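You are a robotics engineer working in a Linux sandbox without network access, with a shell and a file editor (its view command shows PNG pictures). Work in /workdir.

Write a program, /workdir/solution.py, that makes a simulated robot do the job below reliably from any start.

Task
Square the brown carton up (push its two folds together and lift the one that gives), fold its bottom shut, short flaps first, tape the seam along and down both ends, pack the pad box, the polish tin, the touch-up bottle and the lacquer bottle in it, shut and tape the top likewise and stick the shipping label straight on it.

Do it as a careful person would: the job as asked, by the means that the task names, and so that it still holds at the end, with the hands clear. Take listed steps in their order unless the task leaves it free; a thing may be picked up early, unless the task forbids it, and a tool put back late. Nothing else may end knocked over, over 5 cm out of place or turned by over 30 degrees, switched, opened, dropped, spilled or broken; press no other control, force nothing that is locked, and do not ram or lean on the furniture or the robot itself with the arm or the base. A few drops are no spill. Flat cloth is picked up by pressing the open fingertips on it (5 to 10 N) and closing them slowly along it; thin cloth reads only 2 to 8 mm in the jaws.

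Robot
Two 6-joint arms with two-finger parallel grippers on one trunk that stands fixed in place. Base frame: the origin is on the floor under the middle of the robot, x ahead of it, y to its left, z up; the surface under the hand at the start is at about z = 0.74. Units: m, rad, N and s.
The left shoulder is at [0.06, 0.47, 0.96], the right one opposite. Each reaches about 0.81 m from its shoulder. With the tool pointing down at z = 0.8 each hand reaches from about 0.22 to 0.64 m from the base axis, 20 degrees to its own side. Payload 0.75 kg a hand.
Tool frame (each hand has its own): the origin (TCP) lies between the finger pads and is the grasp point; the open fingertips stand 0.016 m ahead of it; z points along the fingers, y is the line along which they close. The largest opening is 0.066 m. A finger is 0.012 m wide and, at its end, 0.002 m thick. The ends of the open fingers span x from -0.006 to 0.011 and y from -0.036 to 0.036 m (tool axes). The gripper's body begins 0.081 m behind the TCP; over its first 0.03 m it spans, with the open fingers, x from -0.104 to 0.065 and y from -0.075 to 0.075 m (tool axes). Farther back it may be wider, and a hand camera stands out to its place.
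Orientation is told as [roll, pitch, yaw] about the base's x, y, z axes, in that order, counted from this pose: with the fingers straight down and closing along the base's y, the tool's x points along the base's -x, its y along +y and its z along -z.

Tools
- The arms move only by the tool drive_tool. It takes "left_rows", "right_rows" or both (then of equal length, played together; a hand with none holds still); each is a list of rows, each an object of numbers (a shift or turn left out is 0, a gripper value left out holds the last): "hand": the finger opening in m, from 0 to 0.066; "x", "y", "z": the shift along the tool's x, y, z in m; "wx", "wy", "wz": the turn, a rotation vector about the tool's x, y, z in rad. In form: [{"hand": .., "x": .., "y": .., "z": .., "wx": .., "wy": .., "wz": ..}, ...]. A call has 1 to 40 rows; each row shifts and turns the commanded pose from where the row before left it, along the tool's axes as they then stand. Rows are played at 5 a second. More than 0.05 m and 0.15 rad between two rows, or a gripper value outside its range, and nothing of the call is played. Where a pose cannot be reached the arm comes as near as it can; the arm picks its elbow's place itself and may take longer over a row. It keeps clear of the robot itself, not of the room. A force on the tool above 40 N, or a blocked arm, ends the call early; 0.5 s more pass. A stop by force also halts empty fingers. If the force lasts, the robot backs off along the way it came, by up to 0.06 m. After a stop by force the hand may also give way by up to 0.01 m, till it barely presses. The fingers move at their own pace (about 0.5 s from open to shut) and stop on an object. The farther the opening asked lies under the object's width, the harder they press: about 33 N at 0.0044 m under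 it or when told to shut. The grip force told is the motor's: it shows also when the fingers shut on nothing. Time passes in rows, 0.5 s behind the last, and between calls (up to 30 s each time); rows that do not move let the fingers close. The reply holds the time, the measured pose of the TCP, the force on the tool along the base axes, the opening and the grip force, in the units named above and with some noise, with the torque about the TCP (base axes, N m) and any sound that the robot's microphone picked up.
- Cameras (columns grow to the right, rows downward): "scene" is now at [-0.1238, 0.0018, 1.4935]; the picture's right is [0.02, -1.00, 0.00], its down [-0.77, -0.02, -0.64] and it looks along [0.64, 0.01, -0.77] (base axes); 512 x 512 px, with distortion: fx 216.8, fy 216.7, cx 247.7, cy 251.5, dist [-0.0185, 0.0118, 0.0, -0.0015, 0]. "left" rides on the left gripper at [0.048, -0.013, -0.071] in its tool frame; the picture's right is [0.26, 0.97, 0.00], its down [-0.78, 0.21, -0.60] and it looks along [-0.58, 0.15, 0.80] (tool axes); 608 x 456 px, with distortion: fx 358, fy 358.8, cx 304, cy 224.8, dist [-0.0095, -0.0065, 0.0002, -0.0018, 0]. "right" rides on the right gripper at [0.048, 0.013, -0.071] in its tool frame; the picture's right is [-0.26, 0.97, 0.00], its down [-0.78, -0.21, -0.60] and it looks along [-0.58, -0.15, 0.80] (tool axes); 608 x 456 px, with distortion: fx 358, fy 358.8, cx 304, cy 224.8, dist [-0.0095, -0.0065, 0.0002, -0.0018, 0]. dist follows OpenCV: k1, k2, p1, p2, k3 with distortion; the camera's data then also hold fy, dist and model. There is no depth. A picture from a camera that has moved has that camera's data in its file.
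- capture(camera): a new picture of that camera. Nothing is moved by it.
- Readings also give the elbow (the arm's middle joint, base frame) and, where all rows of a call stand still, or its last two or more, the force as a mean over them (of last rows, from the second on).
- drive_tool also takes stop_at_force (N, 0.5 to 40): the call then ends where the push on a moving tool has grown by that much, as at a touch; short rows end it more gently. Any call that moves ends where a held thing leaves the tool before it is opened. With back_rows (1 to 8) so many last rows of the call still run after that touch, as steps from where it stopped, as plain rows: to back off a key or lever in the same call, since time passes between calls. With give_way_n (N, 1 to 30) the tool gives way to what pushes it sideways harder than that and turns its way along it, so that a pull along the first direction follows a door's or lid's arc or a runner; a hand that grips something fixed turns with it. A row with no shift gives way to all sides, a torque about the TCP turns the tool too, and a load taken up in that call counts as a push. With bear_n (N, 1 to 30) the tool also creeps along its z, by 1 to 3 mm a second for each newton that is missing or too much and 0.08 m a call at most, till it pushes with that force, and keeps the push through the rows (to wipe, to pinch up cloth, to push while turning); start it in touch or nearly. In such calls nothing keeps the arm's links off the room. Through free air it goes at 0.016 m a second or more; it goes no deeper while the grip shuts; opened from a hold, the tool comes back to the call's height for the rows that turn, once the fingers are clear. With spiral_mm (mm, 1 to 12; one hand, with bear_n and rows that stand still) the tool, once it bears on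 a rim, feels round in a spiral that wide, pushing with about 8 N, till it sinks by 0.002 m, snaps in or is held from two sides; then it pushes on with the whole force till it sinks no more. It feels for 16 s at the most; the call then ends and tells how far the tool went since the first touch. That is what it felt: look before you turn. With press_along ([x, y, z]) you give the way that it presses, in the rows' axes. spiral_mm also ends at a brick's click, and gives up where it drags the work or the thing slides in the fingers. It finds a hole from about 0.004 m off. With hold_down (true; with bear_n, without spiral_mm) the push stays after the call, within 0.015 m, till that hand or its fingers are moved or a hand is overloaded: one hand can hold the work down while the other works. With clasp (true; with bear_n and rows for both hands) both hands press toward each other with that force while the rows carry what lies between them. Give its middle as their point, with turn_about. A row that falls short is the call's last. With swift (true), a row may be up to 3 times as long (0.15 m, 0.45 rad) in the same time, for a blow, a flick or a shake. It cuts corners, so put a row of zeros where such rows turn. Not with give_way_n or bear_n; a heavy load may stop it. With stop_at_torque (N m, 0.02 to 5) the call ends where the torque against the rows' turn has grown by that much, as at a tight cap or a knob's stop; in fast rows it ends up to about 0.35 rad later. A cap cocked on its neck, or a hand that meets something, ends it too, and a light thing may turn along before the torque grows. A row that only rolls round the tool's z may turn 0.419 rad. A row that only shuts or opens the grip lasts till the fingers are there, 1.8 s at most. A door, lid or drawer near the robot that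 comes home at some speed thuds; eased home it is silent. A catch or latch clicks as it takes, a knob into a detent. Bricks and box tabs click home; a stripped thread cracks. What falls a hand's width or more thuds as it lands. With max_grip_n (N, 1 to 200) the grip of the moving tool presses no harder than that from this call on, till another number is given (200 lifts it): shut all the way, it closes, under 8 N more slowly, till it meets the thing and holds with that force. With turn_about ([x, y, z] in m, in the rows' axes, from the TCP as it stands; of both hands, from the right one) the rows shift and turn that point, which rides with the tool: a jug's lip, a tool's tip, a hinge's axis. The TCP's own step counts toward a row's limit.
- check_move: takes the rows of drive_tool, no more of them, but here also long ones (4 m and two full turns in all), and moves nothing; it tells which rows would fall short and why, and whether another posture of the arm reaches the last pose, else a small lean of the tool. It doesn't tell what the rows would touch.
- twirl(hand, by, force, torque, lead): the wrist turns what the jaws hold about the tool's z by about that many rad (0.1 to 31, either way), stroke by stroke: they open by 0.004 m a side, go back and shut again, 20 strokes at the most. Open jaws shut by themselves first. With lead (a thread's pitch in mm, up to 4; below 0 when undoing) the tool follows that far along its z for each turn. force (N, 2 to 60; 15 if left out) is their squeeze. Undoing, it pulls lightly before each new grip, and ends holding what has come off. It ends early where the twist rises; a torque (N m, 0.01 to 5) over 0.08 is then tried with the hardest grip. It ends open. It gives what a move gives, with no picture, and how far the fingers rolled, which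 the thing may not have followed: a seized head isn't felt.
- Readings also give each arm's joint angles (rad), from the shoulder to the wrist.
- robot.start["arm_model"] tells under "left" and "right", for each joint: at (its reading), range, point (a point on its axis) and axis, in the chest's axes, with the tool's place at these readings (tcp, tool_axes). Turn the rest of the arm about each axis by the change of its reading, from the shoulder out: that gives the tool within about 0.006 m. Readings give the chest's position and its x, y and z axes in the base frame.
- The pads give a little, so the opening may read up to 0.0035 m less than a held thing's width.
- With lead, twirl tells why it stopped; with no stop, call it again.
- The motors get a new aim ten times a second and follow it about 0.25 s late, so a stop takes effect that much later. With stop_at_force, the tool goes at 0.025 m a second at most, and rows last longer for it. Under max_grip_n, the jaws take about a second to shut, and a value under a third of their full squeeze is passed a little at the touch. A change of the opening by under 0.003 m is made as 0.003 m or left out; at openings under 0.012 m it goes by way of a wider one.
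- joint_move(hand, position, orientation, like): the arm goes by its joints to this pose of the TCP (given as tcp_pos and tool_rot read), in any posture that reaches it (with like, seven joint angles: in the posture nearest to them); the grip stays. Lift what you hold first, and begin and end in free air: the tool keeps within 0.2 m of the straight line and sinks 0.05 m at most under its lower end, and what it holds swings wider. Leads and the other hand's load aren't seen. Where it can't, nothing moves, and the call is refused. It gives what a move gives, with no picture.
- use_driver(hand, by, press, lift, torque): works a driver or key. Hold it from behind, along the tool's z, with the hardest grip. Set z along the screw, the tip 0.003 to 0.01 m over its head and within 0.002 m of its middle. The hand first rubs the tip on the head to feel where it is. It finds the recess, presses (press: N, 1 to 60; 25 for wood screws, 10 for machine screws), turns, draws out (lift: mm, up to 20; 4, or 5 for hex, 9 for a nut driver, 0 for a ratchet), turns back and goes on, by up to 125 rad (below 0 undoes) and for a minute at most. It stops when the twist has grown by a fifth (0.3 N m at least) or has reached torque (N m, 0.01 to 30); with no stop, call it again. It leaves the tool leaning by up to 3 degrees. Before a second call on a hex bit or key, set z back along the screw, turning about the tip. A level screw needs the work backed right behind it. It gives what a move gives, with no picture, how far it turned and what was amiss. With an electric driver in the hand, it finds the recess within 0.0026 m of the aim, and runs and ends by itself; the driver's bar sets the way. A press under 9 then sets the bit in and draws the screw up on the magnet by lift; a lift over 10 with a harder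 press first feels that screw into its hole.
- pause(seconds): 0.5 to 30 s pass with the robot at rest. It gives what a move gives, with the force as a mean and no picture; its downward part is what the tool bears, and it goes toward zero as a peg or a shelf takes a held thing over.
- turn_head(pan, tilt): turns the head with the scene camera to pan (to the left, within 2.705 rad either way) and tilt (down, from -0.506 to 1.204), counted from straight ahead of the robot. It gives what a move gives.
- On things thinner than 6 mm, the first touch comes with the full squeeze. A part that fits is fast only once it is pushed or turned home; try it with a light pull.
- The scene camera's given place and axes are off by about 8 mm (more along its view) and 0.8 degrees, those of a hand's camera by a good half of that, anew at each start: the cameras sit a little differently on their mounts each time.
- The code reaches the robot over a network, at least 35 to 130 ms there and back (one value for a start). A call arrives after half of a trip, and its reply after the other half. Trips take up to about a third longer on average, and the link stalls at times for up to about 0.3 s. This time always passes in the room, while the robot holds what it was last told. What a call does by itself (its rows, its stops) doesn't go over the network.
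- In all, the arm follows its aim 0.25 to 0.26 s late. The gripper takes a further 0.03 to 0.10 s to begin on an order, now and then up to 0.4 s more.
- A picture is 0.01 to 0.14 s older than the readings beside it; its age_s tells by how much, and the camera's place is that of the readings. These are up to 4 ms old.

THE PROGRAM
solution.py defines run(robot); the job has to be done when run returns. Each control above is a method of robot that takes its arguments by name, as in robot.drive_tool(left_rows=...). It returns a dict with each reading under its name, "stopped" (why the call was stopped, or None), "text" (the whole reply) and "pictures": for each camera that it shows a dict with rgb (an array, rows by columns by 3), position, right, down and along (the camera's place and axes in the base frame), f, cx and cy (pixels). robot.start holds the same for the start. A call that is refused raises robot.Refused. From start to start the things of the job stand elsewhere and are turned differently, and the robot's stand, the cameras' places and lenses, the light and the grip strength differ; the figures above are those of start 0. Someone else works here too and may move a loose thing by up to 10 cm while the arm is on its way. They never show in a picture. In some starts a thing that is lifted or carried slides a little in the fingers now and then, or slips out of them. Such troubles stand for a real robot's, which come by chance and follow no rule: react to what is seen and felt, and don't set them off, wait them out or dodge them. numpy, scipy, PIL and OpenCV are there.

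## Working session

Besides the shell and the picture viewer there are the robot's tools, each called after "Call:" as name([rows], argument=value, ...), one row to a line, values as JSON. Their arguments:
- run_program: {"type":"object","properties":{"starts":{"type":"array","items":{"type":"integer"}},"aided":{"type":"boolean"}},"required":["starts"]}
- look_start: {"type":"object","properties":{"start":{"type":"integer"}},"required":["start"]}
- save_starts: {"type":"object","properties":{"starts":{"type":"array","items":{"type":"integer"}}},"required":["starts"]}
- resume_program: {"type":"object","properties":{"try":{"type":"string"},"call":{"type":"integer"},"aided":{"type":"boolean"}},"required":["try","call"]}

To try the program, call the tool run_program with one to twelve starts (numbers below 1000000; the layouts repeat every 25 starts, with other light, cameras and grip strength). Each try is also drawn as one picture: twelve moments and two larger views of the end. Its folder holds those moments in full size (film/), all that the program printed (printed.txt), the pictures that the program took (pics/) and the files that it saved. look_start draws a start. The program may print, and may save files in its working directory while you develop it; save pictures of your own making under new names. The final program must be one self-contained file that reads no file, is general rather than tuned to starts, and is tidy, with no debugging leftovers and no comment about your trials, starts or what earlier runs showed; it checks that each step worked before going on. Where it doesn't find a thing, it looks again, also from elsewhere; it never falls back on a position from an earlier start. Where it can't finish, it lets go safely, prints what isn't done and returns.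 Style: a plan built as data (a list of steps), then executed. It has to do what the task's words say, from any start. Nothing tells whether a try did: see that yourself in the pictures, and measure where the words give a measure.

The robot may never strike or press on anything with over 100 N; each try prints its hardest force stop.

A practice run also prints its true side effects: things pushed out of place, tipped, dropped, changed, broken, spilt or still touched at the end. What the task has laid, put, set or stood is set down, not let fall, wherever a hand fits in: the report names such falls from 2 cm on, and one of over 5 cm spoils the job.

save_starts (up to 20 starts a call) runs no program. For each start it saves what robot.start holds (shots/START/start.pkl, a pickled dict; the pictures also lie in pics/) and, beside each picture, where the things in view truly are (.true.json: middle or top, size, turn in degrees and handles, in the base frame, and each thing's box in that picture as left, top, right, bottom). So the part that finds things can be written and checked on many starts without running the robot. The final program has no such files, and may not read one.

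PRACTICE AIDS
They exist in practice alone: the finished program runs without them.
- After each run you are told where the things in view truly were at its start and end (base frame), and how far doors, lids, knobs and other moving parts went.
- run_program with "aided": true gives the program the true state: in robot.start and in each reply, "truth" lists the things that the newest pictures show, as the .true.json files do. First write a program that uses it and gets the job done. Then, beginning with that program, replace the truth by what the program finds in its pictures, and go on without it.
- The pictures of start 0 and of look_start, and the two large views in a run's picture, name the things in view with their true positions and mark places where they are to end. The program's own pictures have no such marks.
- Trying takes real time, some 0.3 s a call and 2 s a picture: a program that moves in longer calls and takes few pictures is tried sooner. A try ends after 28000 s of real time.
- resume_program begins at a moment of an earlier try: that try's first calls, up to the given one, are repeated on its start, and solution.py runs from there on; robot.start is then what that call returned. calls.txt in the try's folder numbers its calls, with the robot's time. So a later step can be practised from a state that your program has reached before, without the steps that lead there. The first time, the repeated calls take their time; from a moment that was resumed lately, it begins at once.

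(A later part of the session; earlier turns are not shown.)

```bash
cd /workdir && cat src/c_things.py
```

```text
# ---------------------------------------------------------------- what the things look like

LENGTH, WIDTH, HEIGHT, FLAP, CARD = 0.2, 0.14, 0.101, 0.07, 0.003
LABEL_LENGTH, LABEL_WIDTH, LABEL_HEIGHT = 0.09, 0.076, 0.815


def carton_shape(opened, upper=(0, 0, 0, 0), lower=0):
    """The carton about the middle of its upper rim, with x along its long walls.

    Its corners stand at the angle `opened`. The upper flaps, from the one at +x round to the one at -y, are folded in
    by the angles `upper`, and all lower flaps by `lower`.
    """
    long_wall, end_wall = vec(LENGTH, 0, 0), heading(opened) * WIDTH
    corners = [(x * long_wall + y * end_wall) / 2 for x, y in ((1, -1), (1, 1), (-1, 1), (-1, -1), (1, -1))]
    shape = []
    for first, second, angle, drop in zip(corners, corners[1:], upper, (CARD, 0, CARD, 0)):
        along, width = unit(second - first), norm(second - first)
        wall = Frame(first, np.c_[along, np.cross(UP, along), UP])
        shape += placed(wall, [cuboid('card', (-0.001, width + 0.001), (-CARD, 0), (drop - HEIGHT, -drop))])
        for z, tilt, reach in ((-drop, -angle, 0.0715), (drop - HEIGHT, lower, -0.0715)):
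            hinge = wall * Frame(UP * z, turn_about((1, 0, 0), tilt))
            shape += placed(hinge, [cuboid('card', (0.0025, width - 0.0025), (-CARD, 0), (0, reach))])
    return shape


def lying_shape(opened):
    """The carton on its side, about the middle of the wall that it lies on; y points to the left fold."""
    middle = vec(0, -WIDTH / 2 * cos(opened), CARD + WIDTH / 2 * sin(opened))
    return placed(Frame(middle - vec(HEIGHT / 2, 0, 0), np.array([[0, 0, -1], [-1, 0, 0], [0, 1, 0]])), carton_shape(opened))


def bottle_shape(colour):
    return [drum('dark', ((0.0105, 0.0148), (0.0315, 0.0148))),
            drum(colour, ((0.0315, 0.0148), (0.05, 0.0148), (0.057, 0.0112))),
            drum('dark', ((0.057, 0.0108), (0.073, 0.0108)))]


def gun_shape():
    """About the roller, with x away from the handle, y toward the roll and z up as the gun lies."""
    handle = [(x, 0.0316 + y, z) for x in (-0.2945, -0.165) for wide, high in ((0.011, 0.0118), (0.0073, 0.0155))
              for y in (-wide, wide) for z in (-high, high)]
    return [Part('red', np.array(handle)), drum('amber', ((-0.024, 0.0546), (0.024, 0.0546)), *ROLL[:2]),
            drum('red', ((0.0235, 0.0378),), *ROLL[:2])]


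def label_shape():
    """About its middle, with x along its length, from the end that stands over the feeder's edge."""
    return [cuboid('paper', (-LABEL_LENGTH / 2, LABEL_LENGTH / 2), (-LABEL_WIDTH / 2, LABEL_WIDTH / 2), (0,))]


# A thing shows as a patch of `colour` and `size` at `spot`. Its frame lies at the height `z`, turned by one of `turns`,
# and it takes up `spans`. A good's frame lies in the middle of its underside.
Thing = namedtuple('Thing', 'name shape colour spot size z turns spans')


def upright(name, shape, colour, length, width, height):
    return Thing(name, shape, colour, UP * 0.6 * height, (length + width) / 2, TABLE, range(0, 180, 10 if length > width else 180),
                 [((-length / 2, length / 2), (-width / 2, width / 2), (0, height))])


def is_round(thing):
    return len(thing.turns) == 1


ROLL = vec(-0.1047, 0.0597, 0.024)
SLITS = [cuboid('dark', (way * 0.056, way * 0.114), (-0.0427, -0.0373), (0.0113,)) for way in (-1, 1)]
PEEL_BAR = [cuboid('paper', (-0.021, -0.014), (-0.05, 0.05), (0,))]
FLAT = Thing('carton', lying_shape(2) + SLITS, 'card', vec(0, -0.07, 0.01), 0.25, TABLE, range(-60, 61, 5), None)
GUN = Thing('tape gun', gun_shape(), 'red', ROLL, 0.07, TABLE + 0.029, range(-60, 61, 5),
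            [((-0.185, 0.013), (-0.013, 0.114), (-0.029, 0.029)), ((-0.296, -0.16), (0.02, 0.043), (-0.029, 0.016))])
LABEL = Thing('label', label_shape() + PEEL_BAR, 'paper', ZERO, 0.08, LABEL_HEIGHT, range(-70, 71, 7),
              [((-0.02, 0.101), (-0.06, 0.06), (TABLE - LABEL_HEIGHT, 0)), ((-0.045, 0), (-0.038, 0.038), (-0.003, 0))])
PAD_BOX = upright('pad box', [cuboid('yellow', (-0.035, 0.035), (-0.021, 0.021), (0, 0.028))], 'yellow', 0.07, 0.042, 0.028)
TIN = upright('polish tin', [drum('teal', ((0, 0.0258), (0.0255, 0.0258)))], 'teal', 0.052, 0.052, 0.026)
TOUCH_UP = upright('touch-up bottle', bottle_shape('red'), 'red', 0.03, 0.03, 0.074)
LACQUER = upright('lacquer bottle', bottle_shape('white'), 'white', 0.03, 0.03, 0.074)
GOODS = (PAD_BOX, TIN, TOUCH_UP, LACQUER)
BOTTLES = (TOUCH_UP, LACQUER)
TOPPLED = Frame(vec(-0.037, 0, 0.0148), turn_about((0, 1, 0), 90))      # a bottle's frame as it lies on its side
FLAT_HEIGHT = 0.012


# ---------------------------------------------------------------- finding things

class Job:
    """The robot, and what it knows of the things on the table."""

    def __init__(self, robot):
        self.body = Body(robot)
        self.eyes = Eyes(self.body)
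        self.attempt = 0                # how often the step in hand has been tried before
        self.places = {}                # name: the frame in which a loose thing was last seen or set down
        self.sure = set()               # the names of those that are taken to be there still
        self.held = {}                  # side: the thing in that hand, and the tool in the thing's frame
        self.gun_home = None            # where the tape gun is to go back to
        self.pinch = None               # the pitch and skew with which the label is held
        self.table_errors = dict.fromkeys(SIDES, 0.0)       # how much too high each hand finds the table beside it
        self.carton = None              # the carton's frame
        self.shape = None               # its shape as last seen
        self.stands = False
        self.opened = 2                 # the angle of its corners
        self.flaps = vec(0, 0, 0, 0)    # how far its upper flaps are folded in
        self.lower = 0                  # and its lower ones

    def note(self, thing, frame):
        self.places[thing.name] = frame
        self.sure.add(thing.name)
        self.body.things[thing.name] = [block(frame, *span) for span in thing.spans]

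    def note_backdrop(self, x):
        """Nothing is known of what stands beyond the things of the job, so the arms keep out of there."""
        self.body.things['backdrop'] = [block(Frame(vec(x, 0, TABLE), turn_about((0, 1, 0), 22)), (0, 0.3), (-1, 1), (0, 0.3))]

    def is_on_carton(self, point):
        """Whether a good at this place stands on the carton while that is still flat."""
        ball = vec(*point[:2], TABLE, 0.001)
        return self.opened == 2 and gaps_to_blocks(ball[None], self.body.things['carton']).min() < 0

    def footing(self, thing, point):
        """A level frame at this place, at the height that the thing has there."""
        return level(*point[:2], thing.z + FLAT_HEIGHT * (thing in GOODS and self.is_on_carton(point)), 0)


def hunt(job, thing, views, toppled=False):
    """The places where the views may show a thing, the likeliest first.

    Round things are tried all over the table, the others round the patches of their colour.
    """
    def is_free(point, margin):
        return (0.18 < point[0] < 0.8 and abs(point[1]) < 0.8
                and not (taken and gaps_to_blocks(np.r_[point, margin][None], taken).min() < 0))

    passable = {thing.name, 'backdrop', 'unknown'} | ({'carton'} if job.opened == 2 and thing.name in job.places else set())
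    taken = [b for name, blocks in job.body.things.items() if name not in passable for b in blocks]
    rest = TOPPLED if toppled else Frame(-thing.spot * (1, 1, 0), np.eye(3))
    height = rest.at(*thing.spot)[2]
    if is_round(thing) and not toppled:
        seeds, radius = itertools.product(np.arange(0.21, 0.8, 0.06), np.arange(-0.75, 0.76, 0.06)), 0.032
    else:
        patches = [[p for p in blobs(view, colour, thing.size, thing.z + height) if is_free(p, 0)]
                   for view in views for colour in [thing.colour] + ['dark'] * toppled]
        seeds, radius = [p for some in patches for p in some[:4]], 0.012 + 0.3 * thing.size + 0.015 * toppled
    options = [seek(views, placed(rest, thing.shape), job.footing(thing, seed), radius, 0.002 + 0.03 * thing.size,
                    range(0, 360, 12) if toppled else thing.turns) for seed in seeds]
    found = []
    for score, frame in sorted(options, key=lambda option: -option[0]):
        if score > 0.2 and is_free(frame.at(0, 0, height), 0.012) and all(norm(frame.p - f.p) > 0.03 for f in found):
            found.append(frame)
    return [frame * rest for frame in found]


def measure(thing, views, guess, radius, turns=(0,)):
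    """A thing's place within `radius` of a guess, if the views bear it out; else None."""
    centring = Frame(-thing.spot, np.eye(3))
    shape = placed(centring, thing.shape)
    _, near = seek(views, shape, guess * centring.inverse, radius, max(radius / 9, 0.002), turns)
    result = fit(views, lambda v: (placed(near.moved(v[:3], v[3]), shape), [view.frame for view in views]),
                 np.zeros(4), (0.006, 0.006, 0.002, 0.01 if is_round(thing) and guess.is_upright else 8), (0.006, 0.003, 0.002))
    x, y, _, angle = result.values
    return near.moved((x, y, 0), angle) * centring if result.support > 0.42 and result.seen > 25 else None


def inspect(job, thing, guess):
    """Looks at a supposed place from near by and from two sides; returns the thing's place, or None."""
    spot = guess.at(*thing.spot)
    side = 'left' if spot[1] > 0 else 'right'
    outward = unit((spot - SHOULDER[side]) * (1, 1, 0))
    if abs(job.body.arms[OTHER[side]].way.p[1] - spot[1]) < 0.3:
        job.body.rest(OTHER[side])
    views = [job.eyes.peer(side, spot, yawed(angle) @ outward * 0.7 - UP, 0.2 + thing.size) for angle in (-35, 35)]
    if thing in GOODS and guess.is_upright:
        return measure(thing, views, job.footing(thing, guess.p), 0.025, thing.turns)
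    return measure(thing, views, guess, 0.025, range(-21, 22, 3))


def overviews(job):
    """Ever new pictures of the table, from the head and from both hands."""
    eyes = job.eyes
    for x, y in ((0.53, 0.14), (0.42, 0.45), (0.4, 0.1)):
        job.body.rest(*SIDES)
        views = [eyes.snap('scene')]
        eyes.go({side: eyes.near_stance(side, vec(x, -y * INWARD[side], TABLE), vec(x - 0.05, 0.3 * INWARD[side], -1), 0.45)
                 for side in SIDES})
        yield views + [eyes.snap(side) for side in SIDES]


def guesses(job, thing):
    if thing.name in job.places:
        yield job.places[thing.name]
    for views in overviews(job):
        yield from hunt(job, thing, views)[:2]
        if thing in BOTTLES:
            yield from hunt(job, thing, views, toppled=True)[:2]


def locate(job, thing):
    """Makes sure of where a thing is: first where it was last, then wherever something like it shows; else None."""
    job.sure.discard(thing.name)
    for guess in guesses(job, thing):
        if frame := inspect(job, thing, guess):
            job.note(thing, frame)
            return frame
    return None


def find(job, thing):
    frame = locate(job, thing)
    require(frame, f'the {thing.name} is not to be seen')
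    return frame


def confirm(job, thing, side):
    """A last look from the hand that is about to take a thing, or has just left it."""
    job.sure.discard(thing.name)
    frame = measure(thing, [job.eyes.snap(side)], job.places[thing.name], 0.008)
    require(frame, f'the {thing.name} is not where it was')
    job.note(thing, frame)
    return frame


def forget_held(job, side):
    """Takes a hand to be empty; what it held may lie anywhere under it."""
    thing, hold = job.held.pop(side)
    job.body.arms[side].load = EMPTY
    if thing in GOODS:
        job.places[thing.name] = job.footing(thing, (job.body.tool(side) * hold.inverse).p)
    if thing is not LABEL:
        job.note(thing, job.places[thing.name])
    job.sure.discard(thing.name)


def watch(job, target):
    """Pictures of the carton from the head and from both hands."""
    eyes = job.eyes
    eyes.go({side: eyes.near_stance(side, target, vec(0.35, 0.7 * INWARD[side], -1), 0.36) for side in SIDES})
    return [eyes.snap(camera) for camera in ('scene', *SIDES)]


def look_at_carton(job, shape_for, guesses, spread):
    """Measures the carton's place and the numbers that `shape_for` takes, which it returns.

    It goes by the first of the guesses at them, and tries the others and a wider search only where that fails.
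    """
    def attempt(values, radius, turns):
        _, near = seek(views, shape_for(*values), frame, radius, max(radius / 12, 0.004), turns)
        result = fit(views, lambda v: (placed(near * level(*v[:2], 0, v[2]), shape_for(*v[3:])), [view.frame for view in views]),
                     (0, 0, 0, *values), (0.01, 0.01, 6, *spread), (0.025, 0.015, 0.008, 0.004, 0.003))
        return result.support, near * level(*result.values[:2], 0, result.values[2]), result.values[3:]

    frame, guess = job.carton, guesses[0]
    for _ in range(3):
        views = watch(job, frame.place(corners_of(shape_for(*guess)).mean(0)))
        fits = [attempt(guess, 0.02, range(-12, 13, 4))]
        if fits[0][0] < 0.77:
            fits += [attempt(other, 0.13, range(-48, 49, 6)) for other in guesses]
        support, found, guess = max(fits, key=lambda option: option[0])
        moved, frame = norm(found.p - frame.p), found
        if support > 0.55 and moved < 0.04:
            job.carton, job.shape = frame, shape_for(*guess)
            return guess
    raise Failure('the carton is not as it should be')


def confirm_carton(job, *sides):
    """Makes sure, by the head's camera and those of these hands, that the carton has stayed where it was."""
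    views = [job.eyes.snap(camera) for camera in ('scene', *sides) if camera not in job.held]
    result = fit(views, lambda v: (placed(job.carton * level(*v[:2], 0, v[2]), job.shape), [view.frame for view in views]),
                 ZERO, (0.01, 0.01, 5), (0.015, 0.008, 0.004))
    require(result.support > 0.35 and norm(result.values * (1, 1, 0.002)) < 0.012, 'the carton has been moved')


def approach_carton(job, pose, *runs, sides=SIDES):
    """Brings the hands to where these runs of keys begin."""
    job.body.approach(sides, pose, *runs)
    confirm_carton(job, *sides)


# A place for the carton. It gives way to the right, by up to `give`, till the ball `elbow_room` in its frame is free.
Site = namedtuple('Site', 'frame elbow_room give')


def place_at(job, site):
    others = job.body.things.get(GUN.name, []) + job.body.things[LABEL.name]
    for shift in np.arange(0, site.give, 0.005):
        frame = Frame(site.frame.p - (0, shift, 0), site.frame.R)
        if gaps_to_blocks(np.r_[frame.at(*site.elbow_room[:3]), site.elbow_room[3]][None], others).min() > 0:
            break
    return frame


def find_flat(job):
    for pan, tilt in ((0, 0.9), (0.5, 0.9), (-0.5, 0.9), (0, 0.6)):
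        job.body.order('turn_head', pan=pan, tilt=tilt)
        view = job.eyes.snap('scene')
        for guess in hunt(job, FLAT, [view])[:1]:
            return view, guess
    raise Failure('the carton is not to be seen')


def calibrate(job):
    """Finds the flat carton, and learns from it how far the arms' and the cameras' readings are off."""
    body, eyes = job.body, job.eyes
    body.things['unknown'] = [block(BASE, (0.1, 1), (-1, 1), (TABLE, TABLE + 0.08))]
    body.rest(*SIDES)
    view, guess = find_flat(job)
    job.note_backdrop(guess.p[0] + 0.34)
    views = [view]
    for side in SIDES:
        views += eyes.circle(side, guess.at(*FLAT.spot), 12)
        body.rest(side)
    frame, support = eyes.calibrate(views, FLAT.shape, guess)
    require(support > 0.7, 'the pictures of the flat carton do not agree')
    job.carton, job.shape = frame, FLAT.shape
    note_lying(job)


def is_calibrated(job):
    return job.carton is not None


def survey(job):
    """Finds all other things: roughly from afar, so that the arms keep clear of them, and then from near by."""
    views = next(overviews(job))
    for thing in (GUN, LABEL, *GOODS):
        for guess in hunt(job, thing, views)[:1]:
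            job.note(thing, guess)
    job.sure.clear()
    job.note_backdrop(0.8)
    for thing in (LABEL, GUN, *sorted(GOODS, key=lambda g: -job.places.get(g.name, BASE).p[1])):
        job.note_backdrop(max([job.places.get(LABEL.name, job.carton).p[0] + 0.12]
                              + [job.places[g.name].p[0] + 0.045 for g in GOODS if g.name in job.places]))
        find(job, thing)
    del job.body.things['unknown']


def has_surveyed(job):
    return 'unknown' not in job.body.things
```

```bash
cd /workdir && cat src/e_box.py src/f_tape.py
```

```text
# ---------------------------------------------------------------- the standing carton
# Its frame lies in the middle of its upper rim, with x along the seam.

BOTTOM_SITE = Site(level(0.345, 0.015, TABLE, 41), (0.15, 0, 0.12, 0.04), 0.015)     # to fold and tape its bottom
TURNING_SITE = Site(level(0.36, -0.04, TABLE, 90), (0.245, -0.05, 0.03, 0.06), 0.06)   # to turn it over
TOP_SITE = Site(level(0.35, 0.003, TABLE, 42), (0.16, 0, 0.075, 0.045), 0.04)         # to pack, fold and tape its top
LABEL_SITE = Site(level(0.37, -0.07, TABLE, 90), (0.14, -0.1, 0.075, 0.1), 0.08)      # to label it
CLASP = 5                                                                             # the force that it is lifted with


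def note_standing(job):
    flare = max(0, *(-FLAP * sin(angle) for angle in job.flaps[1::2]))
    job.body.things['carton'] = [block(job.carton, (-LENGTH / 2 - CARD, LENGTH / 2 + CARD),
                                       (-WIDTH / 2 - CARD - flare, WIDTH / 2 + CARD + flare),
                                       (TABLE - job.carton.p[2], max(CARD, *(FLAP * cos(angle) for angle in job.flaps))))]


def look_at_standing(job):
    def shape_for(opened, *flaps):
        return carton_shape(opened, flaps, job.lower)

    stages = ((0, 0), (0, -45), (90, -45), (90, 0), (90, 45), (90, 90))
    guesses = [(job.opened, *job.flaps)] + [(90, *stage, *stage) for stage in stages]
    job.opened, *flaps = look_at_carton(job, shape_for, guesses, (6, 15, 20, 15, 20))
    job.flaps = vec(*flaps)
    note_standing(job)


def look(job):
    (look_at_standing if job.stands else look_at_lying)(job)


def cage_pose(leans):
    """The open fingers either side of one of two opposite corners."""
    def pose(side, x, y, z, yaw, lift, gap):
        box, sign, play = level(x, y, z, yaw), -INWARD[side], 0.0025
        on_end = box.at(sign * (LENGTH / 2 + CARD + play), sign * (WIDTH / 2 + CARD - 0.028), lift - 0.0185)
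        on_side = box.at(sign * (LENGTH / 2 + CARD - 0.046), sign * (WIDTH / 2 + CARD + play), lift - 0.0185)
        inward = np.cross(UP, unit(on_side - on_end))
        return fingertips_at((on_end + on_side) / 2 - inward * gap, leaning(inward, leans[side]), TIP_BACK, norm(on_side - on_end))
    return pose


def cage_lean(side, keys):
    """The lean nearest to the usual one with which an arm can go through these keys."""
    return max((35, 30, 40, 25, 45, 20), key=lambda lean: min(
        best_start(side, ways_through(side, cage_pose({side: lean}), keys))[1], 0.15))


def slide_box(job, site, distance=0.008, angle=3.5):
    """Slides and turns the standing carton to a place, caged between the hands by two corners."""
    goal = place_at(job, site)
    for _ in range(3):
        start = job.carton
        if is_near(start, goal, distance, angle):
            return
        here, beyond = (*start.p, start.yaw), np.clip(goal.yaw - start.yaw, -4, 3.5)        # it lags in the cage
        there = (*goal.p[:2], start.p[2], goal.yaw + beyond)
        after = (*there[:3], goal.yaw)
        keys = [(*here, 0.03, 0.05), (*here, 0, 0.02), (*here, 0, 0), (*there, 0, 0),
                (*after, 0, 0), (*after, 0, 0.02), (*after, 0.03, 0.05)]
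        pose = cage_pose({side: cage_lean(side, keys) for side in SIDES})
        approach_carton(job, pose, keys)
        job.body.sweep(SIDES, pose, keys, step=0.009)
        job.carton = level(*after)
        note_standing(job)
        look_at_standing(job)
    require(is_near(job.carton, goal, 2 * distance, 2 * angle), 'the carton does not come along')


def clasp_way(side, x, y, z, yaw, roll, gap, force):
    """The open fingertips flat on one end wall; at roll 0 the hand's bulky side is up."""
    axis = heading(yaw)
    inward, across = INWARD[side] * axis, turn_about(axis, roll) @ -UP
    tilt = np.interp(roll, (0, 180), (8, -8))
    R = axes_from(inward * cos(tilt) + across * sin(tilt), across)
    point = vec(x, y, z) - inward * (LENGTH / 2 + CARD + gap + 0.006 * abs(sin(tilt)))
    return fingertips_at(point, R, opening=WIDE, force=inward * force)


def clasping_keys(place, height):
    """From beside the carton till it hangs between the hands; `place` is the point between them, its yaw and their roll."""
    x, y, z, yaw, roll = place
    return [(x, y, z + 0.03, yaw, roll, 0.035, 0), (*place, 0.013, 0), (*place, 0.004, 0), (*place, 0, 0),
            (*place, 0, CLASP / 2), (*place, 0, CLASP), (x, y, height, yaw, roll, 0, CLASP)]


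def roll_box(job, start, end, height):
    """Clasps the carton by its end walls, lifts it and rolls it over."""
    lift, lower = clasping_keys(start, height), clasping_keys(end, height)[::-1]
    approach_carton(job, clasp_way, lift, lower)
    job.body.sweep(SIDES, clasp_way, lift)
    job.body.sweep(SIDES, clasp_way, [lift[-1], lower[0]], step=0.011)


def set_box_down(job, end, height):
    note_standing(job)
    job.body.sweep(SIDES, clasp_way, clasping_keys(end, height)[::-1], step=0.007)


def turn_box_over(job):
    """Rolls the carton from its top flaps onto its taped bottom."""
    slide_box(job, TURNING_SITE, 0.015, 6)
    x, y, _ = place_at(job, TURNING_SITE).p
    end = x, y, 0.8115, 90, 0
    roll_box(job, (*job.carton.p[:2], 0.843, job.carton.yaw, 180), end, 0.882)
    job.carton = level(x, y, TABLE + HEIGHT + 0.0015, 90)
    job.opened, job.flaps, job.lower = 180 - job.opened, vec(0, 0, 0, 0), 90
    set_box_down(job, end, 0.882)


def is_turned(job):
    look(job)
    return job.lower == 90


def flap_way(hinge, out, R, opening, angle, radius, gap, push, face=1):
    """The fingertips on a flap that is folded in by `angle`: on its outer face (1) or its inner (-1)."""
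    along = UP * cos(angle) - out * sin(angle)
    normal = face * (out * cos(angle) + UP * sin(angle))
    point = hinge + along * radius + normal * (CARD * (face > 0) + gap + 0.006 * abs(normal @ R[:, 0]))
    return fingertips_at(point, R, opening=opening, force=-normal * push)


def short_flap_pose(box, across):
    """A hand that stands `across` the flap grips it with its outer finger's pad; one that does not fits into the carton."""
    def pose(side, angle, radius, gap, push):
        out, opening = -INWARD[side] * box.R[:, 0], 0.03 * across
        R = leaning(out, -np.interp(angle, (70, 110), (20, 12)) - 15 * across) @ yawed(90 * across)
        way = flap_way(box.p + out * LENGTH / 2 - UP * CARD, out, R, opening, angle, radius, gap, push)
        return way._replace(p=way.p - np.sign(R[:, 1] @ out) * R[:, 1] * opening / 2)
    return pose


def long_flap_pose(box, face=1):
    def pose(side, angle, radius, gap, push):
        out = -INWARD[side] * box.R[:, 1]
        R = leaning(-out, np.interp(angle, (-50, 0, 25), (8, 20, 45)) if face > 0 else np.interp(angle, (-75, 0), (25, 38)))
        return flap_way(box.p + out * WIDTH / 2, out, R, WIDE, angle, radius, gap, push, face)
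    return pose


def bend_flaps(job, pose, near, bend, seconds, away):
    """Both hands come near a pair of flaps, bend them, hold them so and leave them."""
    body = job.body
    bend, away = near[-1:] + bend, bend[-1:] + away
    approach_carton(job, pose, near, bend, away)
    body.sweep(SIDES, pose, near)
    body.settle(*SIDES)
    body.sweep(SIDES, pose, bend, step=0.004)
    body.wait(seconds)
    body.sweep(SIDES, pose, away, step=0.006)


def flare_long_flaps(job, site):
    """Bends both long flaps outward, so that a hand fits between them."""
    slide_box(job, site)
    start = max(job.flaps[1::2].max(), 0)
    bend_flaps(job, long_flap_pose(job.carton, face=-1), near=[(start, 0.1, 0.02, 0), (start, 0.055, 0.02, 0)],
               bend=[(start, 0.055, 0.008, 0), (-25, 0.052, 0.003, 4), (-50, 0.046, 0, 5.5), (-75, 0.041, 0, 6)], seconds=3,
               away=[(-45, 0.047, 0, 0), (-30, 0.055, 0.015, 0), (-30, 0.085, 0.04, 0)])
    job.flaps[1::2] = -45
    note_standing(job)


def are_long_flaps_out(job):
    look(job)
    return job.flaps[1::2].max() < -25


def fold_short_flaps(job, site):
    """Folds both short flaps down, then far in, and holds them so that they spring back to about level.

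    The first push is made with the pads, as the open carton would buckle between slippery fingers.
    """
    slide_box(job, site, 0.015, 6)
    if job.flaps[::2].min() < 25:
        bend_flaps(job, short_flap_pose(job.carton, across=True), near=[(0, 0.09, 0.02, 0), (0, 0.06, 0.008, 0)],
                   bend=[(5, 0.06, 0, 0), (45, 0.058, 0, 2), (90, 0.055, 0, 3)], seconds=5,
                   away=[(60, 0.056, 0, 0), (30, 0.058, 0.004, 0), (20, 0.07, 0.025, 0)])
        job.flaps[::2] = 48
        look(job)
    start = np.clip(job.flaps[::2].min(), 0, 70)
    bend_flaps(job, short_flap_pose(job.carton, across=False), near=[(start, 0.06, 0.04, 0), (start, 0.053, 0.01, 0)],
               bend=[(start, 0.053, 0, 0), (90, 0.05, 0, 2.5), (149, 0.047, 0, 6)], seconds=30,
               away=[(120, 0.047, 0.002, 1), (80, 0.047, 0.004, 0), (60, 0.047, 0.02, 0), (30, 0.06, 0.04, 0)])
    job.flaps[::2] = 90


def are_short_flaps_down(job):
    look(job)
    return job.flaps[::2].min() > 70


def fold_long_flaps(job, site):
    """Folds both long flaps down; they spring back half way.

    While they lean outward, upright fingers push their edges: a push on their faces would lift the carton.
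    """
    if job.attempt and job.flaps[1::2].max() < 25:      # the short flaps may be in their way
        for action in (flare_long_flaps, fold_short_flaps):
            action(job, site)
            look(job)
    slide_box(job, site, 0.015, 6)
    start = job.flaps[1::2].min()
    near = ([(start, 0.095, 0.02, 0), (start - 15, 0.075, 0.01, 0), (start + 10, 0.045, 0, 2)] if start < 0
            else [(start, 0.06, 0.04, 0), (start, 0.045, 0.012, 0), (start, 0.045, 0, 0)])
    bend = [key for key in ((-35, 0.045, 0, 2), (0, 0.043, 0, 5), (30, 0.045, 0, 7), (90, 0.045, 0, 7)) if key[0] > near[2][0]]
    bend_flaps(job, long_flap_pose(job.carton), near[:2], near[2:] + bend, seconds=8,
               away=[(45, 0.045, 0, 0), (30, 0.045, 0, 0), (30, 0.06, 0.03, 0)])
    job.flaps[1::2] = 50


def are_long_flaps_down(job):
    look(job)
    return job.flaps[1::2].min() > 35


# ---------------------------------------------------------------- taping

def gun_grasp(x, y, z, pitch):
    return Frame(vec(x, y, z), rot_y(-math.radians(pitch)) @ HAND_DOWN @ yawed(180))


GUN_GRASP = gun_grasp(-0.187, 0.0316, -0.003, 10)       # the tool as it takes the lying gun
GUN_HANGING = gun_grasp(-0.193, 0.033, -0.007, 52)      # and once the gun has swung down to its stop
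GUN_BALLS = np.array([(x, y, z, 0.018) for x, y in ((0, 0), (-0.012, 0.018), (-0.035, 0.03)) for z in (-0.014, 0.014)]
                     + [(-0.105 + 0.027 * cos(a), 0.06 + 0.027 * sin(a), 0, 0.034) for a in range(0, 360, 60)]
                     + [(x, 0.0316, 0, 0.02) for x in np.linspace(-0.17, -0.283, 5)])


def gun_load(grasp):
    balls = np.c_[grasp.local(GUN_BALLS[:, :3]), GUN_BALLS[:, 3]]
    return Load(balls, 0.35, grasp.local((-0.11, 0.04, 0)), grasp.local(ZERO))


class Roller:
    """Steers the gun's roller over a carton."""

    def __init__(self, body, box, grasp):
        self.body, self.box, self.grasp = body, box, grasp
        self.stray = ZERO       # how far the soft arm lets it stray sideways for each newton of its push

    def pose(self, _, along, height, pitch, push_along, push_up):
        """The roller at `along` and `height` from the middle of the lid, the handle raised by `pitch`."""
        seam = self.box.R[:, 0]
        x, y = -seam * cos(pitch) - UP * sin(pitch), -seam * sin(pitch) + UP * cos(pitch)
        force = seam * push_along + UP * push_up
        gun = Frame(self.box.at(along, 0, CARD + height) - self.stray * norm(force), np.c_[x, y, np.cross(x, y)])
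        return Way(*(gun * self.grasp), force=force)

    def roll(self, keys, step=0.005):
        arm = self.body.arms['left']
        self.body.sweep(['left'], self.pose, keys, step)
        off = self.body.tool('left').place(arm.load.point) - Frame(*arm.way[:2]).place(arm.load.point)
        push = norm(arm.force)
        self.stray = np.clip(off - arm.force * (off @ arm.force) / push ** 2, -0.012, 0.012) / push if push > 3 else ZERO

    def press(self, keys):
        """Rolls from key to key. Where no tape is heard to come off, it goes over that stretch again, pressing harder.

        Returns how many stretches stayed silent.
        """
        sounds, silent = self.body.sounds, 0
        for first, last in itertools.pairwise(vec(*key) for key in keys):
            sounds.clear()
            self.roll([first, last])
            for gain in (1.2, 1.45):
                if 'rip' not in sounds:
                    harder = (1, 1, 1, gain, gain)
                    self.roll([last, first * harder, last * harder])
            silent += 'rip' not in sounds
        return silent


def hold_pose(box):
    """The right hand's open fingertips on the lid, one on each long flap."""
    def pose(_, along, across, height, push):
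        R = leaning(heading(box.yaw + np.interp(height, (0, 0.045), (52, 40))), 40)
        return fingertips_at(box.at(along, across, CARD + height), R, TIP_FRONT, WIDE, -UP * push)
    return pose


TAIL = 0.043
GUN_NEAR = [(-0.138, -0.03, 92, 0, 0), (-0.13, -TAIL, 92, 0, 0)]
GUN_UP_WALL = [(-0.118, -TAIL, 92, 0, 0), (-0.115, -TAIL, 92, 5.5, 0), (-0.115, -0.012, 92, 5.5, 1)]
GUN_OVER_EDGE = [GUN_UP_WALL[-1], (-0.115, -0.004, 92, 0, 1), (-0.117, 0.018, 92, 0, 1), (-0.088, 0.018, 92, 1, 0),
                 (-0.088, 0.012, 92, 0, -7)]
GUN_ONTO_LID = [GUN_OVER_EDGE[-1], (-0.091, 0.012, 92, 0, -14), (-0.069, 0.012, 88, 0, -14)]
GUN_ALONG = [(along, 0.012, np.interp(along, (-0.069, 0, 0.085), (88, 64, 39)), 0, np.interp(along, (-0.04, 0.085), (-14, -9)))
             for along in np.linspace(-0.069, 0.085, 8)]
GUN_OFF_LID = [GUN_ALONG[-1], (0.1, 0.012, 35, 1, -6), (0.112, 0.01, 35, 2, 0), (0.121, 0.005, 35, 1, 0), (0.121, -0.011, 35, 0, -1)]
GUN_DOWN_WALL = [GUN_OFF_LID[-1], (0.115, -0.011, 35, -6.5, -1), (0.115, -TAIL + 0.003, 35, -6.5, -1)]
GUN_CUT = [GUN_DOWN_WALL[-1], (0.115, -TAIL, 58, -5, 0), (0.115, -TAIL, 58, 0, 0), (0.135, -TAIL, 58, 0, 0), (0.135, 0.03, 58, 0, 0)]
HOLD_FAR = [(0.065, 0, 0.07, 0), (0.065, 0, 0.04, 0), (0.065, 0, 0, 20)]
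HOLD_ASIDE = [HOLD_FAR[-1], (0.065, 0, 0, 0), (0.065, -0.01, 0.02, 0), (-0.03, -0.16, 0.05, 0)]
HOLD_NEAR = [HOLD_ASIDE[-1], (-0.05, 0, 0.04, 0), (-0.05, 0, 0.005, 0), (-0.05, 0, 0, 0), (-0.05, 0, 0, 15)]
HOLD_AWAY = [HOLD_NEAR[-1], (-0.05, 0, 0, 0), (-0.05, 0, 0.03, 0), HOLD_ASIDE[-1]]
GUN_KEYS = GUN_NEAR + GUN_OVER_EDGE + GUN_ALONG + GUN_OFF_LID + GUN_CUT
HOLD_KEYS = HOLD_FAR + HOLD_ASIDE + HOLD_NEAR + HOLD_AWAY


def measure_grasp(job):
    """Sees how the gun sits in the left hand."""
    body, (_, grasp) = job.body, job.held['left']
    views, tool = [job.eyes.snap(camera) for camera in ('left', 'scene')], body.tool('left')
    result = fit(views, lambda change: (placed(tool * nudged(grasp, change).inverse, GUN.shape), [view.frame for view in views]),
                 np.zeros(6), (0.02, 0.1, 0.02, 0.006, 0.0015, 0.006), (0.02, 0.012, 0.006, 0.003, 0.002))
    require(result.support > 0.4, 'the tape gun does not sit in the hand as it should')
    grasp = nudged(grasp, result.values)
    job.held['left'], body.arms['left'].load = (GUN, grasp), gun_load(grasp)
    return grasp


def take_gun(job):
    """Takes the gun by its handle, gently at first so that it swings down to its stop as it is lifted."""
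    body = job.body
    way = Way(*(find(job, GUN) * GUN_GRASP), 0.05)
    body.travel({'left': [raised(way, 0.08), way, raised(way, 0.26)]})
    confirm(job, GUN, 'left')
    body.glide({'left': raised(way, 0.03)})
    body.settle('left')
    body.glide({'left': way}, step=0.008)
    body.grip('left', 0.0, max_grip_n=12)
    body.wait(1)
    require(0.012 < body.opening('left') < 0.03, 'the fingers missed the tape gun')
    del body.things[GUN.name]
    job.gun_home = job.gun_home or job.places[GUN.name]
    job.held['left'] = GUN, GUN_HANGING
    body.shift('left', UP * 0.16, step=0.008)
    body.wait(1)
    body.grip('left', 0.0, max_grip_n=200)
    body.arms['left'].load, body.arms['left'].opening = gun_load(GUN_HANGING), 0.02
    body.shift('left', UP * 0.08)
    measure_grasp(job)


def put_gun_back(job):
    """Lowers the gun onto its place, where it swings back to level between the loosened fingers."""
    body, place = job.body, job.gun_home
    way = Way(*(place * GUN_GRASP))
    body.travel({'left': [raised(way, 0.22), way]}, step=0.025)
    body.glide({'left': raised(way, 0.145)}, step=0.015)
    body.arms['left'].load = EMPTY
    body.grip('left', 0.0, max_grip_n=12)
    body.glide({'left': raised(way, 0.002)}, step=0.008)
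    body.grip('left', 0.05, max_grip_n=200)
    del job.held['left']
    job.gun_home = None
    job.note(GUN, place)
    body.shift('left', UP * 0.08, step=0.015)


def lay_tape(job):
    """One strip: up the near end wall, along the seam and down the far one, while the right hand holds the lid."""
    body, hold = job.body, hold_pose(job.carton)
    roller = Roller(body, job.carton, job.held['left'][1])
    approach_carton(job, roller.pose, GUN_KEYS, sides=['left'])
    roller.grasp = measure_grasp(job)
    roller.roll(GUN_NEAR, step=0.008)
    body.settle('left')
    body.approach(['right'], hold, HOLD_KEYS)
    body.sweep(['right'], hold, HOLD_FAR, step=0.005)
    roller.roll([GUN_NEAR[-1], GUN_UP_WALL[0]])
    require(roller.press(GUN_UP_WALL) == 0, 'the tape does not take on the near end')
    roller.roll(GUN_OVER_EDGE[:2])
    roller.roll(GUN_OVER_EDGE[1:])
    require(roller.press(GUN_ONTO_LID) < 2, 'the tape does not take on the lid')
    body.sweep(['right'], hold, HOLD_ASIDE, step=0.015)
    require(roller.press(GUN_ALONG) < 2, 'the tape does not run along the seam')
    body.sweep(['right'], hold, HOLD_NEAR, step=0.012)
    roller.roll(GUN_OFF_LID)
    require(roller.press(GUN_DOWN_WALL) == 0, 'the tape does not take on the far end')
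    roller.roll(GUN_CUT, step=0.006)
    require('snap' in body.sounds, 'the tape is not cut')
    body.sweep(['right'], hold, HOLD_AWAY, step=0.015)


def tape_seam(job, site):
    slide_box(job, site, 0.012, 5)
    job.body.rest('right')
    take_gun(job)
    lay_tape(job)
    job.flaps[1::2] = 90
    note_standing(job)
    put_gun_back(job)


def shows_tape(view, box, spot, normal):
    """Whether a spot of the carton has a deeper colour than the card either side of it."""
    points = box.place([vec(*spot) + (0, across, 0) for across in (-0.012, 0.012, -0.045, 0.045)])
    columns, rows = np.clip(view.project(points), 0, np.subtract(view.size, 1)).astype(int).T
    depths = np.where(view.hidden[rows, columns], math.nan, view.saturation[rows, columns])
    return unit(view.frame.p - points[0]) @ normal > 0.2 and depths[:2].sum() > 1.22 * depths[2:].sum()


def is_taped(job):
    look(job)
    box, seam, eyes = job.carton, job.carton.R[:, 0], job.eyes
    if job.flaps[1::2].min() < 70:
        return False
    spots = [((along, 0, CARD), UP) for along in np.linspace(-0.085, 0.085, 5)]
    spots += [((end * (LENGTH / 2 + CARD), 0, -0.025), end * seam) for end in (-1, 1)]
    for slant in (0.6, 0.9, 0.4):
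        eyes.go({side: eyes.near_stance(side, box.at(-INWARD[side] * 0.07, 0, 0),
                                        INWARD[side] * (seam * slant + (0, 0.4, 0)) - UP, 0.28) for side in SIDES})
        views = [eyes.snap(side) for side in SIDES]
        spots = [spot for spot in spots if not any(shows_tape(view, box, *spot) for view in views)]
        if not spots:
            return True
    return False


def return_gun(job):
    """Needed only where the gun has slipped from the hand."""
    if job.gun_home:
        take_gun(job)
        put_gun_back(job)


def is_gun_back(job):
    return job.gun_home is None
```

```bash
cd /workdir && cat src/i_plan.py dev/hook.py dev/sum.sh dev/exp.py
```

```text
# ---------------------------------------------------------------- the plan

# A step's action is tried till its check finds the work done.
Step = namedtuple('Step', 'text action check tries', defaults=(4,))


def shutting(end, site):
    return [Step(f"fold the {end}'s short flaps", partial(fold_short_flaps, site=site), are_short_flaps_down),
            Step(f"fold the {end}'s long flaps", partial(fold_long_flaps, site=site), are_long_flaps_down),
            Step(f'tape the {end}', partial(tape_seam, site=site), is_taped)]


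def packing(good, berth):
    return Step(f'pack the {good.name}', partial(pack, good=good, berth=berth), partial(is_packed, good=good))


def clear_hands(job):
    job.body.rest(*SIDES)


def are_hands_clear(job):
    return all(job.body.tool(side).p[2] > TABLE + 0.25 for side in SIDES)


PLAN = [
    Step('find the carton and calibrate on it', calibrate, is_calibrated),
    Step('find the other things', survey, has_surveyed),
    Step('set the goods aside', set_goods_aside, are_goods_aside, tries=8),
    Step('square the carton up', square_carton, is_square, tries=9),
    Step('stand it up', stand_carton_up, is_standing),
    Step("spread the bottom's long flaps", partial(flare_long_flaps, site=BOTTOM_SITE), are_long_flaps_out),
    *shutting('bottom', BOTTOM_SITE),
    Step('turn it over', turn_box_over, is_turned),
    Step("spread the top's long flaps", partial(flare_long_flaps, site=TOP_SITE), are_long_flaps_out),
    packing(PAD_BOX, Berth(0.038, 0, 0.0075, 0, (15, -0.02))),
    packing(TIN, Berth(-0.036, 0, 0.0075, 0, (-5,))),
    packing(TOUCH_UP, Berth(-0.004, 0.043, 0.005, 90, (15,))),
    packing(LACQUER, Berth(-0.004, -0.043, 0.005, -90, (5,))),
    *shutting('top', TOP_SITE),
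    Step('stick the label on', stick_label, is_labelled),
    Step('put the tape gun back', return_gun, is_gun_back),
    Step('take the hands away', clear_hands, are_hands_clear),
]


def let_go(job):
    """Takes both hands off whatever they touch, and puts down a good or the gun."""
    body = job.body
    body.anchor()
    for side in SIDES:
        if side not in job.held:
            if body.opening(side) > 0.008:
                body.grip(side, min(WIDE, body.opening(side) + 0.012), max_grip_n=200)
        elif job.held[side][0] is not LABEL:
            body.grip(side, 0.0)
            if body.opening(side) < 0.008:
                forget_held(job, side)
    ways = {side: arm.way for side, arm in body.arms.items() if body.room(side, arm.q)[:-1].min() < 0.02}
    if ways:
        body.glide(ways)
        body.glide({side: way._replace(p=way.p + UP * 0.02 - way.R[:, 2] * 0.03) for side, way in ways.items()}, step=0.008)
    for side, (thing, _) in list(job.held.items()):
        if thing is GUN:
            body.rest('right')
            put_gun_back(job)
        elif thing is not LABEL:
            set_good(job, side, job.places[thing.name], 0.06)


def give_up(job):
    if 'left' in job.held and job.held['left'][0] is LABEL:
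        put_label_back(job)
    clear_hands(job)


def guarded(job, text, function):
    """The function's result; or None, with the hands made free, where it meets with trouble."""
    try:
        return function(job)
    except Failure as trouble:
        print(f'Trying to {text}: {trouble}.')
    for _ in range(3):
        try:
            let_go(job)
            break
        except Failure as trouble:
            print(f'Letting go: {trouble}.')
    return None


def carry_out(job, step):
    for job.attempt in range(step.tries):
        guarded(job, step.text, step.action)
        verdicts = (guarded(job, step.text, step.check) for _ in range(3))
        done = next((verdict for verdict in verdicts if verdict is not None), None)
        if done or done is None:
            return done
    return False


def run(robot):
    job = Job(robot)
    for number, step in enumerate(PLAN):
        if not carry_out(job, step):
            guarded(job, 'take the hands away', give_up)
            print('Not done:', '; '.join(later.text for later in PLAN[number:]))
            return
    print('The carton is packed, taped and labelled.')
# ======== dev only
import pickle, glob, time, traceback, sys, io
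np.set_printoptions(suppress=True, linewidth=200, precision=3)
LOGF = [None]; JOB = [None]; LASTFIT = [None]; WATCH = []
def log(*a):
    if LOGF[0] is None: LOGF[0] = open('log.txt', 'w')
    print(*a, file=LOGF[0], flush=True)
def short(n): return n.replace('brown carton', 'c').replace(' ', '_')
def caller(k=2, n=2):
    f, o = sys._getframe(k), []
    while f and len(o) < n:
        if f.f_code.co_name not in ('g', 'call', 'play', 'follow', 'order', 'snap', '<listcomp>', '<genexpr>'): o.append(f.f_code.co_name)
        f = f.f_back
    return '<'.join(o)
class Proxy:
    def __init__(s, robot, n=0):
        s._r = robot; s.start = robot.start; s.Refused = robot.Refused; s.n = n; s.T = {}; s.ncap = 0; s.last = robot.start; s.seen = {}; s.note(robot.start, '')
    def note(s, r, name):
        if not r.get('truth'): return
        s.T = {short(x['name']): x for x in r['truth']}
        for k, x in s.T.items():
            if 'centre' in x and 'yaw' in x:
                o = s.seen.get(k); held = JOB[0] and any(short(t.name) in k for t, _ in JOB[0].held.values())
                if o and not held and not o[2] and (norm(vec(*o[0]['centre']) - x['centre']) > .004 or abs(o[0].get('tilt', 0) - x.get('tilt', 0)) > 8) and (k != 'c' or 'sweep' not in caller(3, 1)):
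                    log('   MOVED #%d-%d' % (o[1], s.n), k, o[0]['centre'], o[0]['yaw'], '->', x['centre'], x['yaw'], 'tilt', x.get('tilt'), caller(3, 3))
                s.seen[k] = x, s.n, held
    def __getattr__(s, name):
        if name.startswith('_'): raise AttributeError(name)
        f = getattr(s._r, name)
        def call(**k):
            r = f(**k); s.n += 1; s.note(r, name)
            if name == 'capture':
                c = k['camera']; pickle.dump(dict(cam=c, tag=caller(2, 2), n=s.n, pic=r['pictures'][c], rep={a: v for a, v in s.last.items() if a not in ('pictures', 'text', 'truth')}, truth=r.get('truth')), open('cap%03d.pkl' % s.ncap, 'wb')); s.ncap += 1
            else:
                s.last = r
                for l in r['text'].split('\n'):
                    if l and not l.startswith(('left_', 'right_', 'time:', 'chest ', 'head pan', 'left joints allow', 'right joints allow', 'stops so far', 'truth')): log('   > #%d' % s.n, l[:200], '|', caller(2, 2))
            return r
        return call
def mm(v): return '(%s)' % ' '.join('%d' % round(x * 1000) for x in v)
def carton_truth():
    t = JOB[0].body.robot.T; o = sorted('%s=%d' % (''.join(w[0] for w in n.replace('back', 'k').split('_')[1:3]), x['now']) for n, x in t.items() if 'now' in x and (abs(x['now']) > 1.5 or 'wall' in n) and 'back_wall' not in n and 'right_wall' not in n)
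    if 'c_left_wall' in t and 'c_right_wall' in t and t['c_left_wall']['now'] > 45: o.append('mid' + mm((vec(*t['c_left_wall']['centre']) + t['c_right_wall']['centre']) / 2))
    if 'c' in t: o.append('c%s y%d t%d' % (mm(t['c']['centre']), t['c']['yaw'], t['c']['tilt']))
    return ' '.join(o)
def thing_truth(name):
    x = next((x for k, x in JOB[0].body.robot.T.items() if k.endswith(short(name))), None)
    if not x: return None
    if 'gun' in name: return level(*x['centre'], x['yaw']) * level(.1415, -.0505, 0, 0), x['tilt']
    return level(*x['centre'][:2], x['foot_top_z'][0], x['yaw'] + 90 * ('label' in name)), x['tilt']
def stamp(): r = JOB[0].body.robot; return '#%d c%d' % (r.n, r.ncap)
def _wrap(name):
    f = getattr(Body, name)
    def g(self, *a, **k):
        try: return f(self, *a, **k)
        finally:
            if JOB[0] is not None and not (name == 'wait' and (a or [k.get('seconds')])[0] < 1):
                for c in WATCH: self.robot.capture(camera=c)
                log('  ', stamp(), caller(2, 1), ','.join('%.3g' % v for v in a[2][-1]) if name == 'sweep' else 'wait', carton_truth(), '| miss', *[mm(self.miss(s)) for s in SIDES], 'op', mm([self.opening(s) for s in SIDES]), roller_truth())
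    setattr(Body, name, g)
_wrap('sweep'); _wrap('wait')
_fit = fit
def fit(views, model, guess, *a, **k):
    r = _fit(views, model, guess, *a, **k); who = caller(2, 1)
    LASTFIT[0] = r
    if who != 'measure' and JOB[0]: log('   fit', stamp(), who, 'sup %.2f seen %d' % (r.support, r.seen), r.values[:9])
    return r
_measure = measure
def measure(thing, views, guess, *a, **k):
    r = _measure(thing, views, guess, *a, **k); t = thing_truth(thing.name); f = LASTFIT[0]
    log('   meas', stamp(), caller(2, 2), thing.name, 'sup %.2f seen %d' % (f.support, f.seen), r and '%s y%d' % (mm(r.p), r.yaw), t and ('err %s y%.1f' % (mm(r.p - t[0].p), 0 if is_round(thing) else wrap(r.yaw - t[0].yaw, 180)) if r else 'guess off %s' % mm(guess.p - t[0].p)), t and 'tilt %d' % t[1])
    return r
_hunt = hunt
def hunt(job, thing, views, **k):
    r = _hunt(job, thing, views, **k); t = thing_truth(thing.name)
    log('   hunt', stamp(), thing.name, *['%s y%d' % (mm(f.p[:2]), f.yaw) for f in r[:3]], '| true', t and '%s y%d' % (mm(t[0].p), t[0].yaw)); return r
_look = look_at_carton
def look_at_carton(job, *a):
    r = None
    try: r = _look(job, *a); return r
    finally: log('   LOOK', stamp(), mm(job.carton.p), 'y%.1f' % job.carton.yaw, None if r is None else np.round(r).astype(int), '| true', carton_truth())
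_carry = carry
def carry(job, good, side, hold, goal):
    log('   carry', good.name, side, 'lean %d' % np.degrees(np.arccos(-hold.R[2, 2])), mm(job.places[good.name].p), '->', mm(goal.p)); _carry(job, good, side, hold, goal)
_let_go = let_go
def let_go(job):
    log('   LET GO', stamp(), 't=%d' % job.body.reply['time']); _let_go(job)
_print = print
class P_(pickle.Pickler):
    def persistent_id(s, o):
        if isinstance(o, Thing): return next(k for k, v in globals().items() if v is o)
        if (isinstance(o, type) or callable(o)) and getattr(o, '__name__', None) in globals() and globals()[o.__name__] is o: return o.__name__
class U_(pickle.Unpickler):
    def persistent_load(s, n): return globals()[n]
def save(job, text):
    r = job.body.robot; job.body.robot = None; rep = job.body.reply; job.body.reply = {k: v for k, v in rep.items() if k != 'pictures'}
    with open('state_%04d_%d.pkl' % (r.n, round(rep['left_tcp_pos'][0] * 1e4) * 100000 + round(abs(rep['right_tcp_pos'][1]) * 1e4)), 'wb') as f: P_(f).dump((job, text))
    job.body.robot = r; job.body.reply = rep
def load(robot, path):
    job, text = U_(open(path, 'rb')).load(); job.body.robot = Proxy(robot, int(path.split('state_')[1][:4])); return job, text
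def logged(f, kind):
    def action(job):
        try: r = f(job)
        except Failure as x:
            log('   FAIL', stamp(), str(x)[:110], '@', '>'.join(x.name for x in traceback.extract_tb(sys.exc_info()[2])[1:] if x.name not in ('g', 'require', 'call', 'order', 'play', 'follow'))); raise
        if kind and not r: log('   FAIL check', stamp())
        return r
    return action
def carry_on(job, steps):
    for step in steps:
        save(job, step.text); log('##', step.text, stamp(), 't=%d' % job.body.reply['time'])
        if not carry_out(job, step._replace(action=logged(step.action, 0), check=logged(step.check, 1), tries=min(step.tries, TRIES))):
            print('Not done:', step.text); return False
        if step.text == UNTIL: break
    save(job, 'end'); log('## end', stamp(), 't=%d' % job.body.reply['time']); return True
def start_number():
    import os, re
    m = re.search(r'start(\d+)', os.getcwd()); return m and int(m.group(1))
def begin(robot):
    if RESUME is None: job, text = Job(Proxy(robot)), PLAN[0].text
    else:
        r = RESUME
        if isinstance(r, dict):
            st = start_number()
            if st is None:
                pic = next(iter(robot.start['pictures'].values()))
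                def same(st):
                    run, call = r[st]; L = open('/workdir/runs/%03d_start%d/log.txt' % (run, st)).read(); c = int(L.split('#%d c' % call)[-1].split()[0])
                    d = pickle.load(open('/workdir/runs/%03d_start%d/cap%03d.pkl' % (run, st, c - 1), 'rb')); return norm(vec(*d['pic']['position']) - pic['position']) + abs(d['pic']['f'] - pic['f'])
                st = min(r, key=same)
            r = r[st][0], st, r[st][1]
        job, text = load(robot, glob.glob('/workdir/runs/%03d_start%d/state_%04d_*.pkl' % r)[0]); log('resumed', r)
        for k, v in dict(attempt=0, sure=set(job.places), gun_home=None, pinch=None, stands=job.carton is not None and job.carton.p[2] > .8).items():
            if not hasattr(job, k): setattr(job, k, v)
        if text == 'draw the carton to the middle': text = 'square the carton up'
    JOB[0] = job; return job, text
def run(robot):
    job, text = begin(robot); texts = [s.text for s in PLAN]
    if carry_on(job, PLAN[texts.index(FROM or text):]): print('done')
RESUME = None; FROM = None; UNTIL = None; TRIES = 9
def stepwise(n_rows, cams=()):
    """split sweeps of the named callers into short pieces, with logs"""
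    play = Body.play
    def g(self, tracks, **k):
        L = max(map(len, tracks.values()))
        if not any(w in caller(2, 3) for w in SPLIT): return play(self, tracks, **k)
        for i in range(0, L, n_rows):
            play(self, {s: t[i:i + n_rows] for s, t in tracks.items()}, **k)
            for c in cams: self.robot.capture(camera=c)
            log('     .', stamp(), i, EXTRA[0]())
    Body.play = g
SPLIT = []; EXTRA = [lambda: carton_truth() + ' | ' + ' '.join(mm(JOB[0].body.miss(s)) for s in SIDES)]
def true_box():
    t = JOB[0].body.robot.seen; T = JOB[0].body.robot.T; job = JOB[0]
    if job.carton and 'c_left_wall' in T and 'c_right_wall' in T:
        a, b = vec(*T['c_left_wall']['centre']), vec(*T['c_right_wall']['centre']); yaw = job.carton.yaw + wrap(azimuth_of(a - b) - job.carton.yaw, 180)
        job.true_box = level(*((a + b) / 2)[:2], job.carton.p[2], yaw)
    return getattr(job, 'true_box', None)
def roller_truth():
    job = JOB[0]; t = job.body.robot.T.get('red_tape_gun'); box = true_box()
    if not t or not box or 'left' not in job.held or job.held['left'][0] is not GUN or 'handles' not in t: return ''
    mine = job.body.tool('left') * job.held['left'][1].inverse
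    def res(v):
        g = nudged(mine, v); return np.r_[(g.at(-.1415, .0505, 0) - t['centre']) / .0005, (g.at(-.2345, .0335, 0) - t['handles'][0]) / .0005, (np.degrees(np.arccos(g.R[2, 2])) - t['tilt']) / .5, v[:3] / .05]
    g = nudged(mine, least_squares(res, np.zeros(6)).x); L = box.inverse * g
    return 'ROLLER %s pitch %d roll %d yaw %d | mine %s' % (mm(L.p - UP * CARD), np.degrees(np.arctan2(-L.R[2, 0], -L.R[0, 0])), np.degrees(np.arcsin(L.R[2, 2])), np.degrees(np.arcsin(L.R[0, 2])), mm(job.carton.local(mine.p) - UP * CARD))
LAGS = []
_order = Body.order
def order(self, *a, **k):
    _order(self, *a, **k); reply = self.reply
    for s, a in self.arms.items():
        if a.aim_known:
            aim = joints_near(s, a.aim, a.as_read(a.q))
            if aim is not None: LAGS.append(dict(n=self.robot.n, side=s, who=caller(2, 2), aim=aim, read=a.read_joints(reply), q=a.as_read(a.q), slack=a.slack.copy(), trim=a.trim.copy(), force=a.force, mass=a.load.mass, w=weight_torques(posture(s, a.q))))
Body.order = order
_save = save
def save(job, text): _save(job, text); pickle.dump(LAGS, open('lags.pkl', 'wb'))
#!/bin/sh
# failures and moves of a run, by start
for d in /workdir/runs/$1_start*; do echo "== ${d##*/}: $(tail -1 $d/printed.txt | cut -c1-150) $(grep '^##' $d/log.txt | tail -1)"; awk '/^##/{s=$0} /FAIL|MOVED/{if(s){print s;s=""}; print}' $d/log.txt | cut -c1-${2:-200}; done
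TRIES = 5
```

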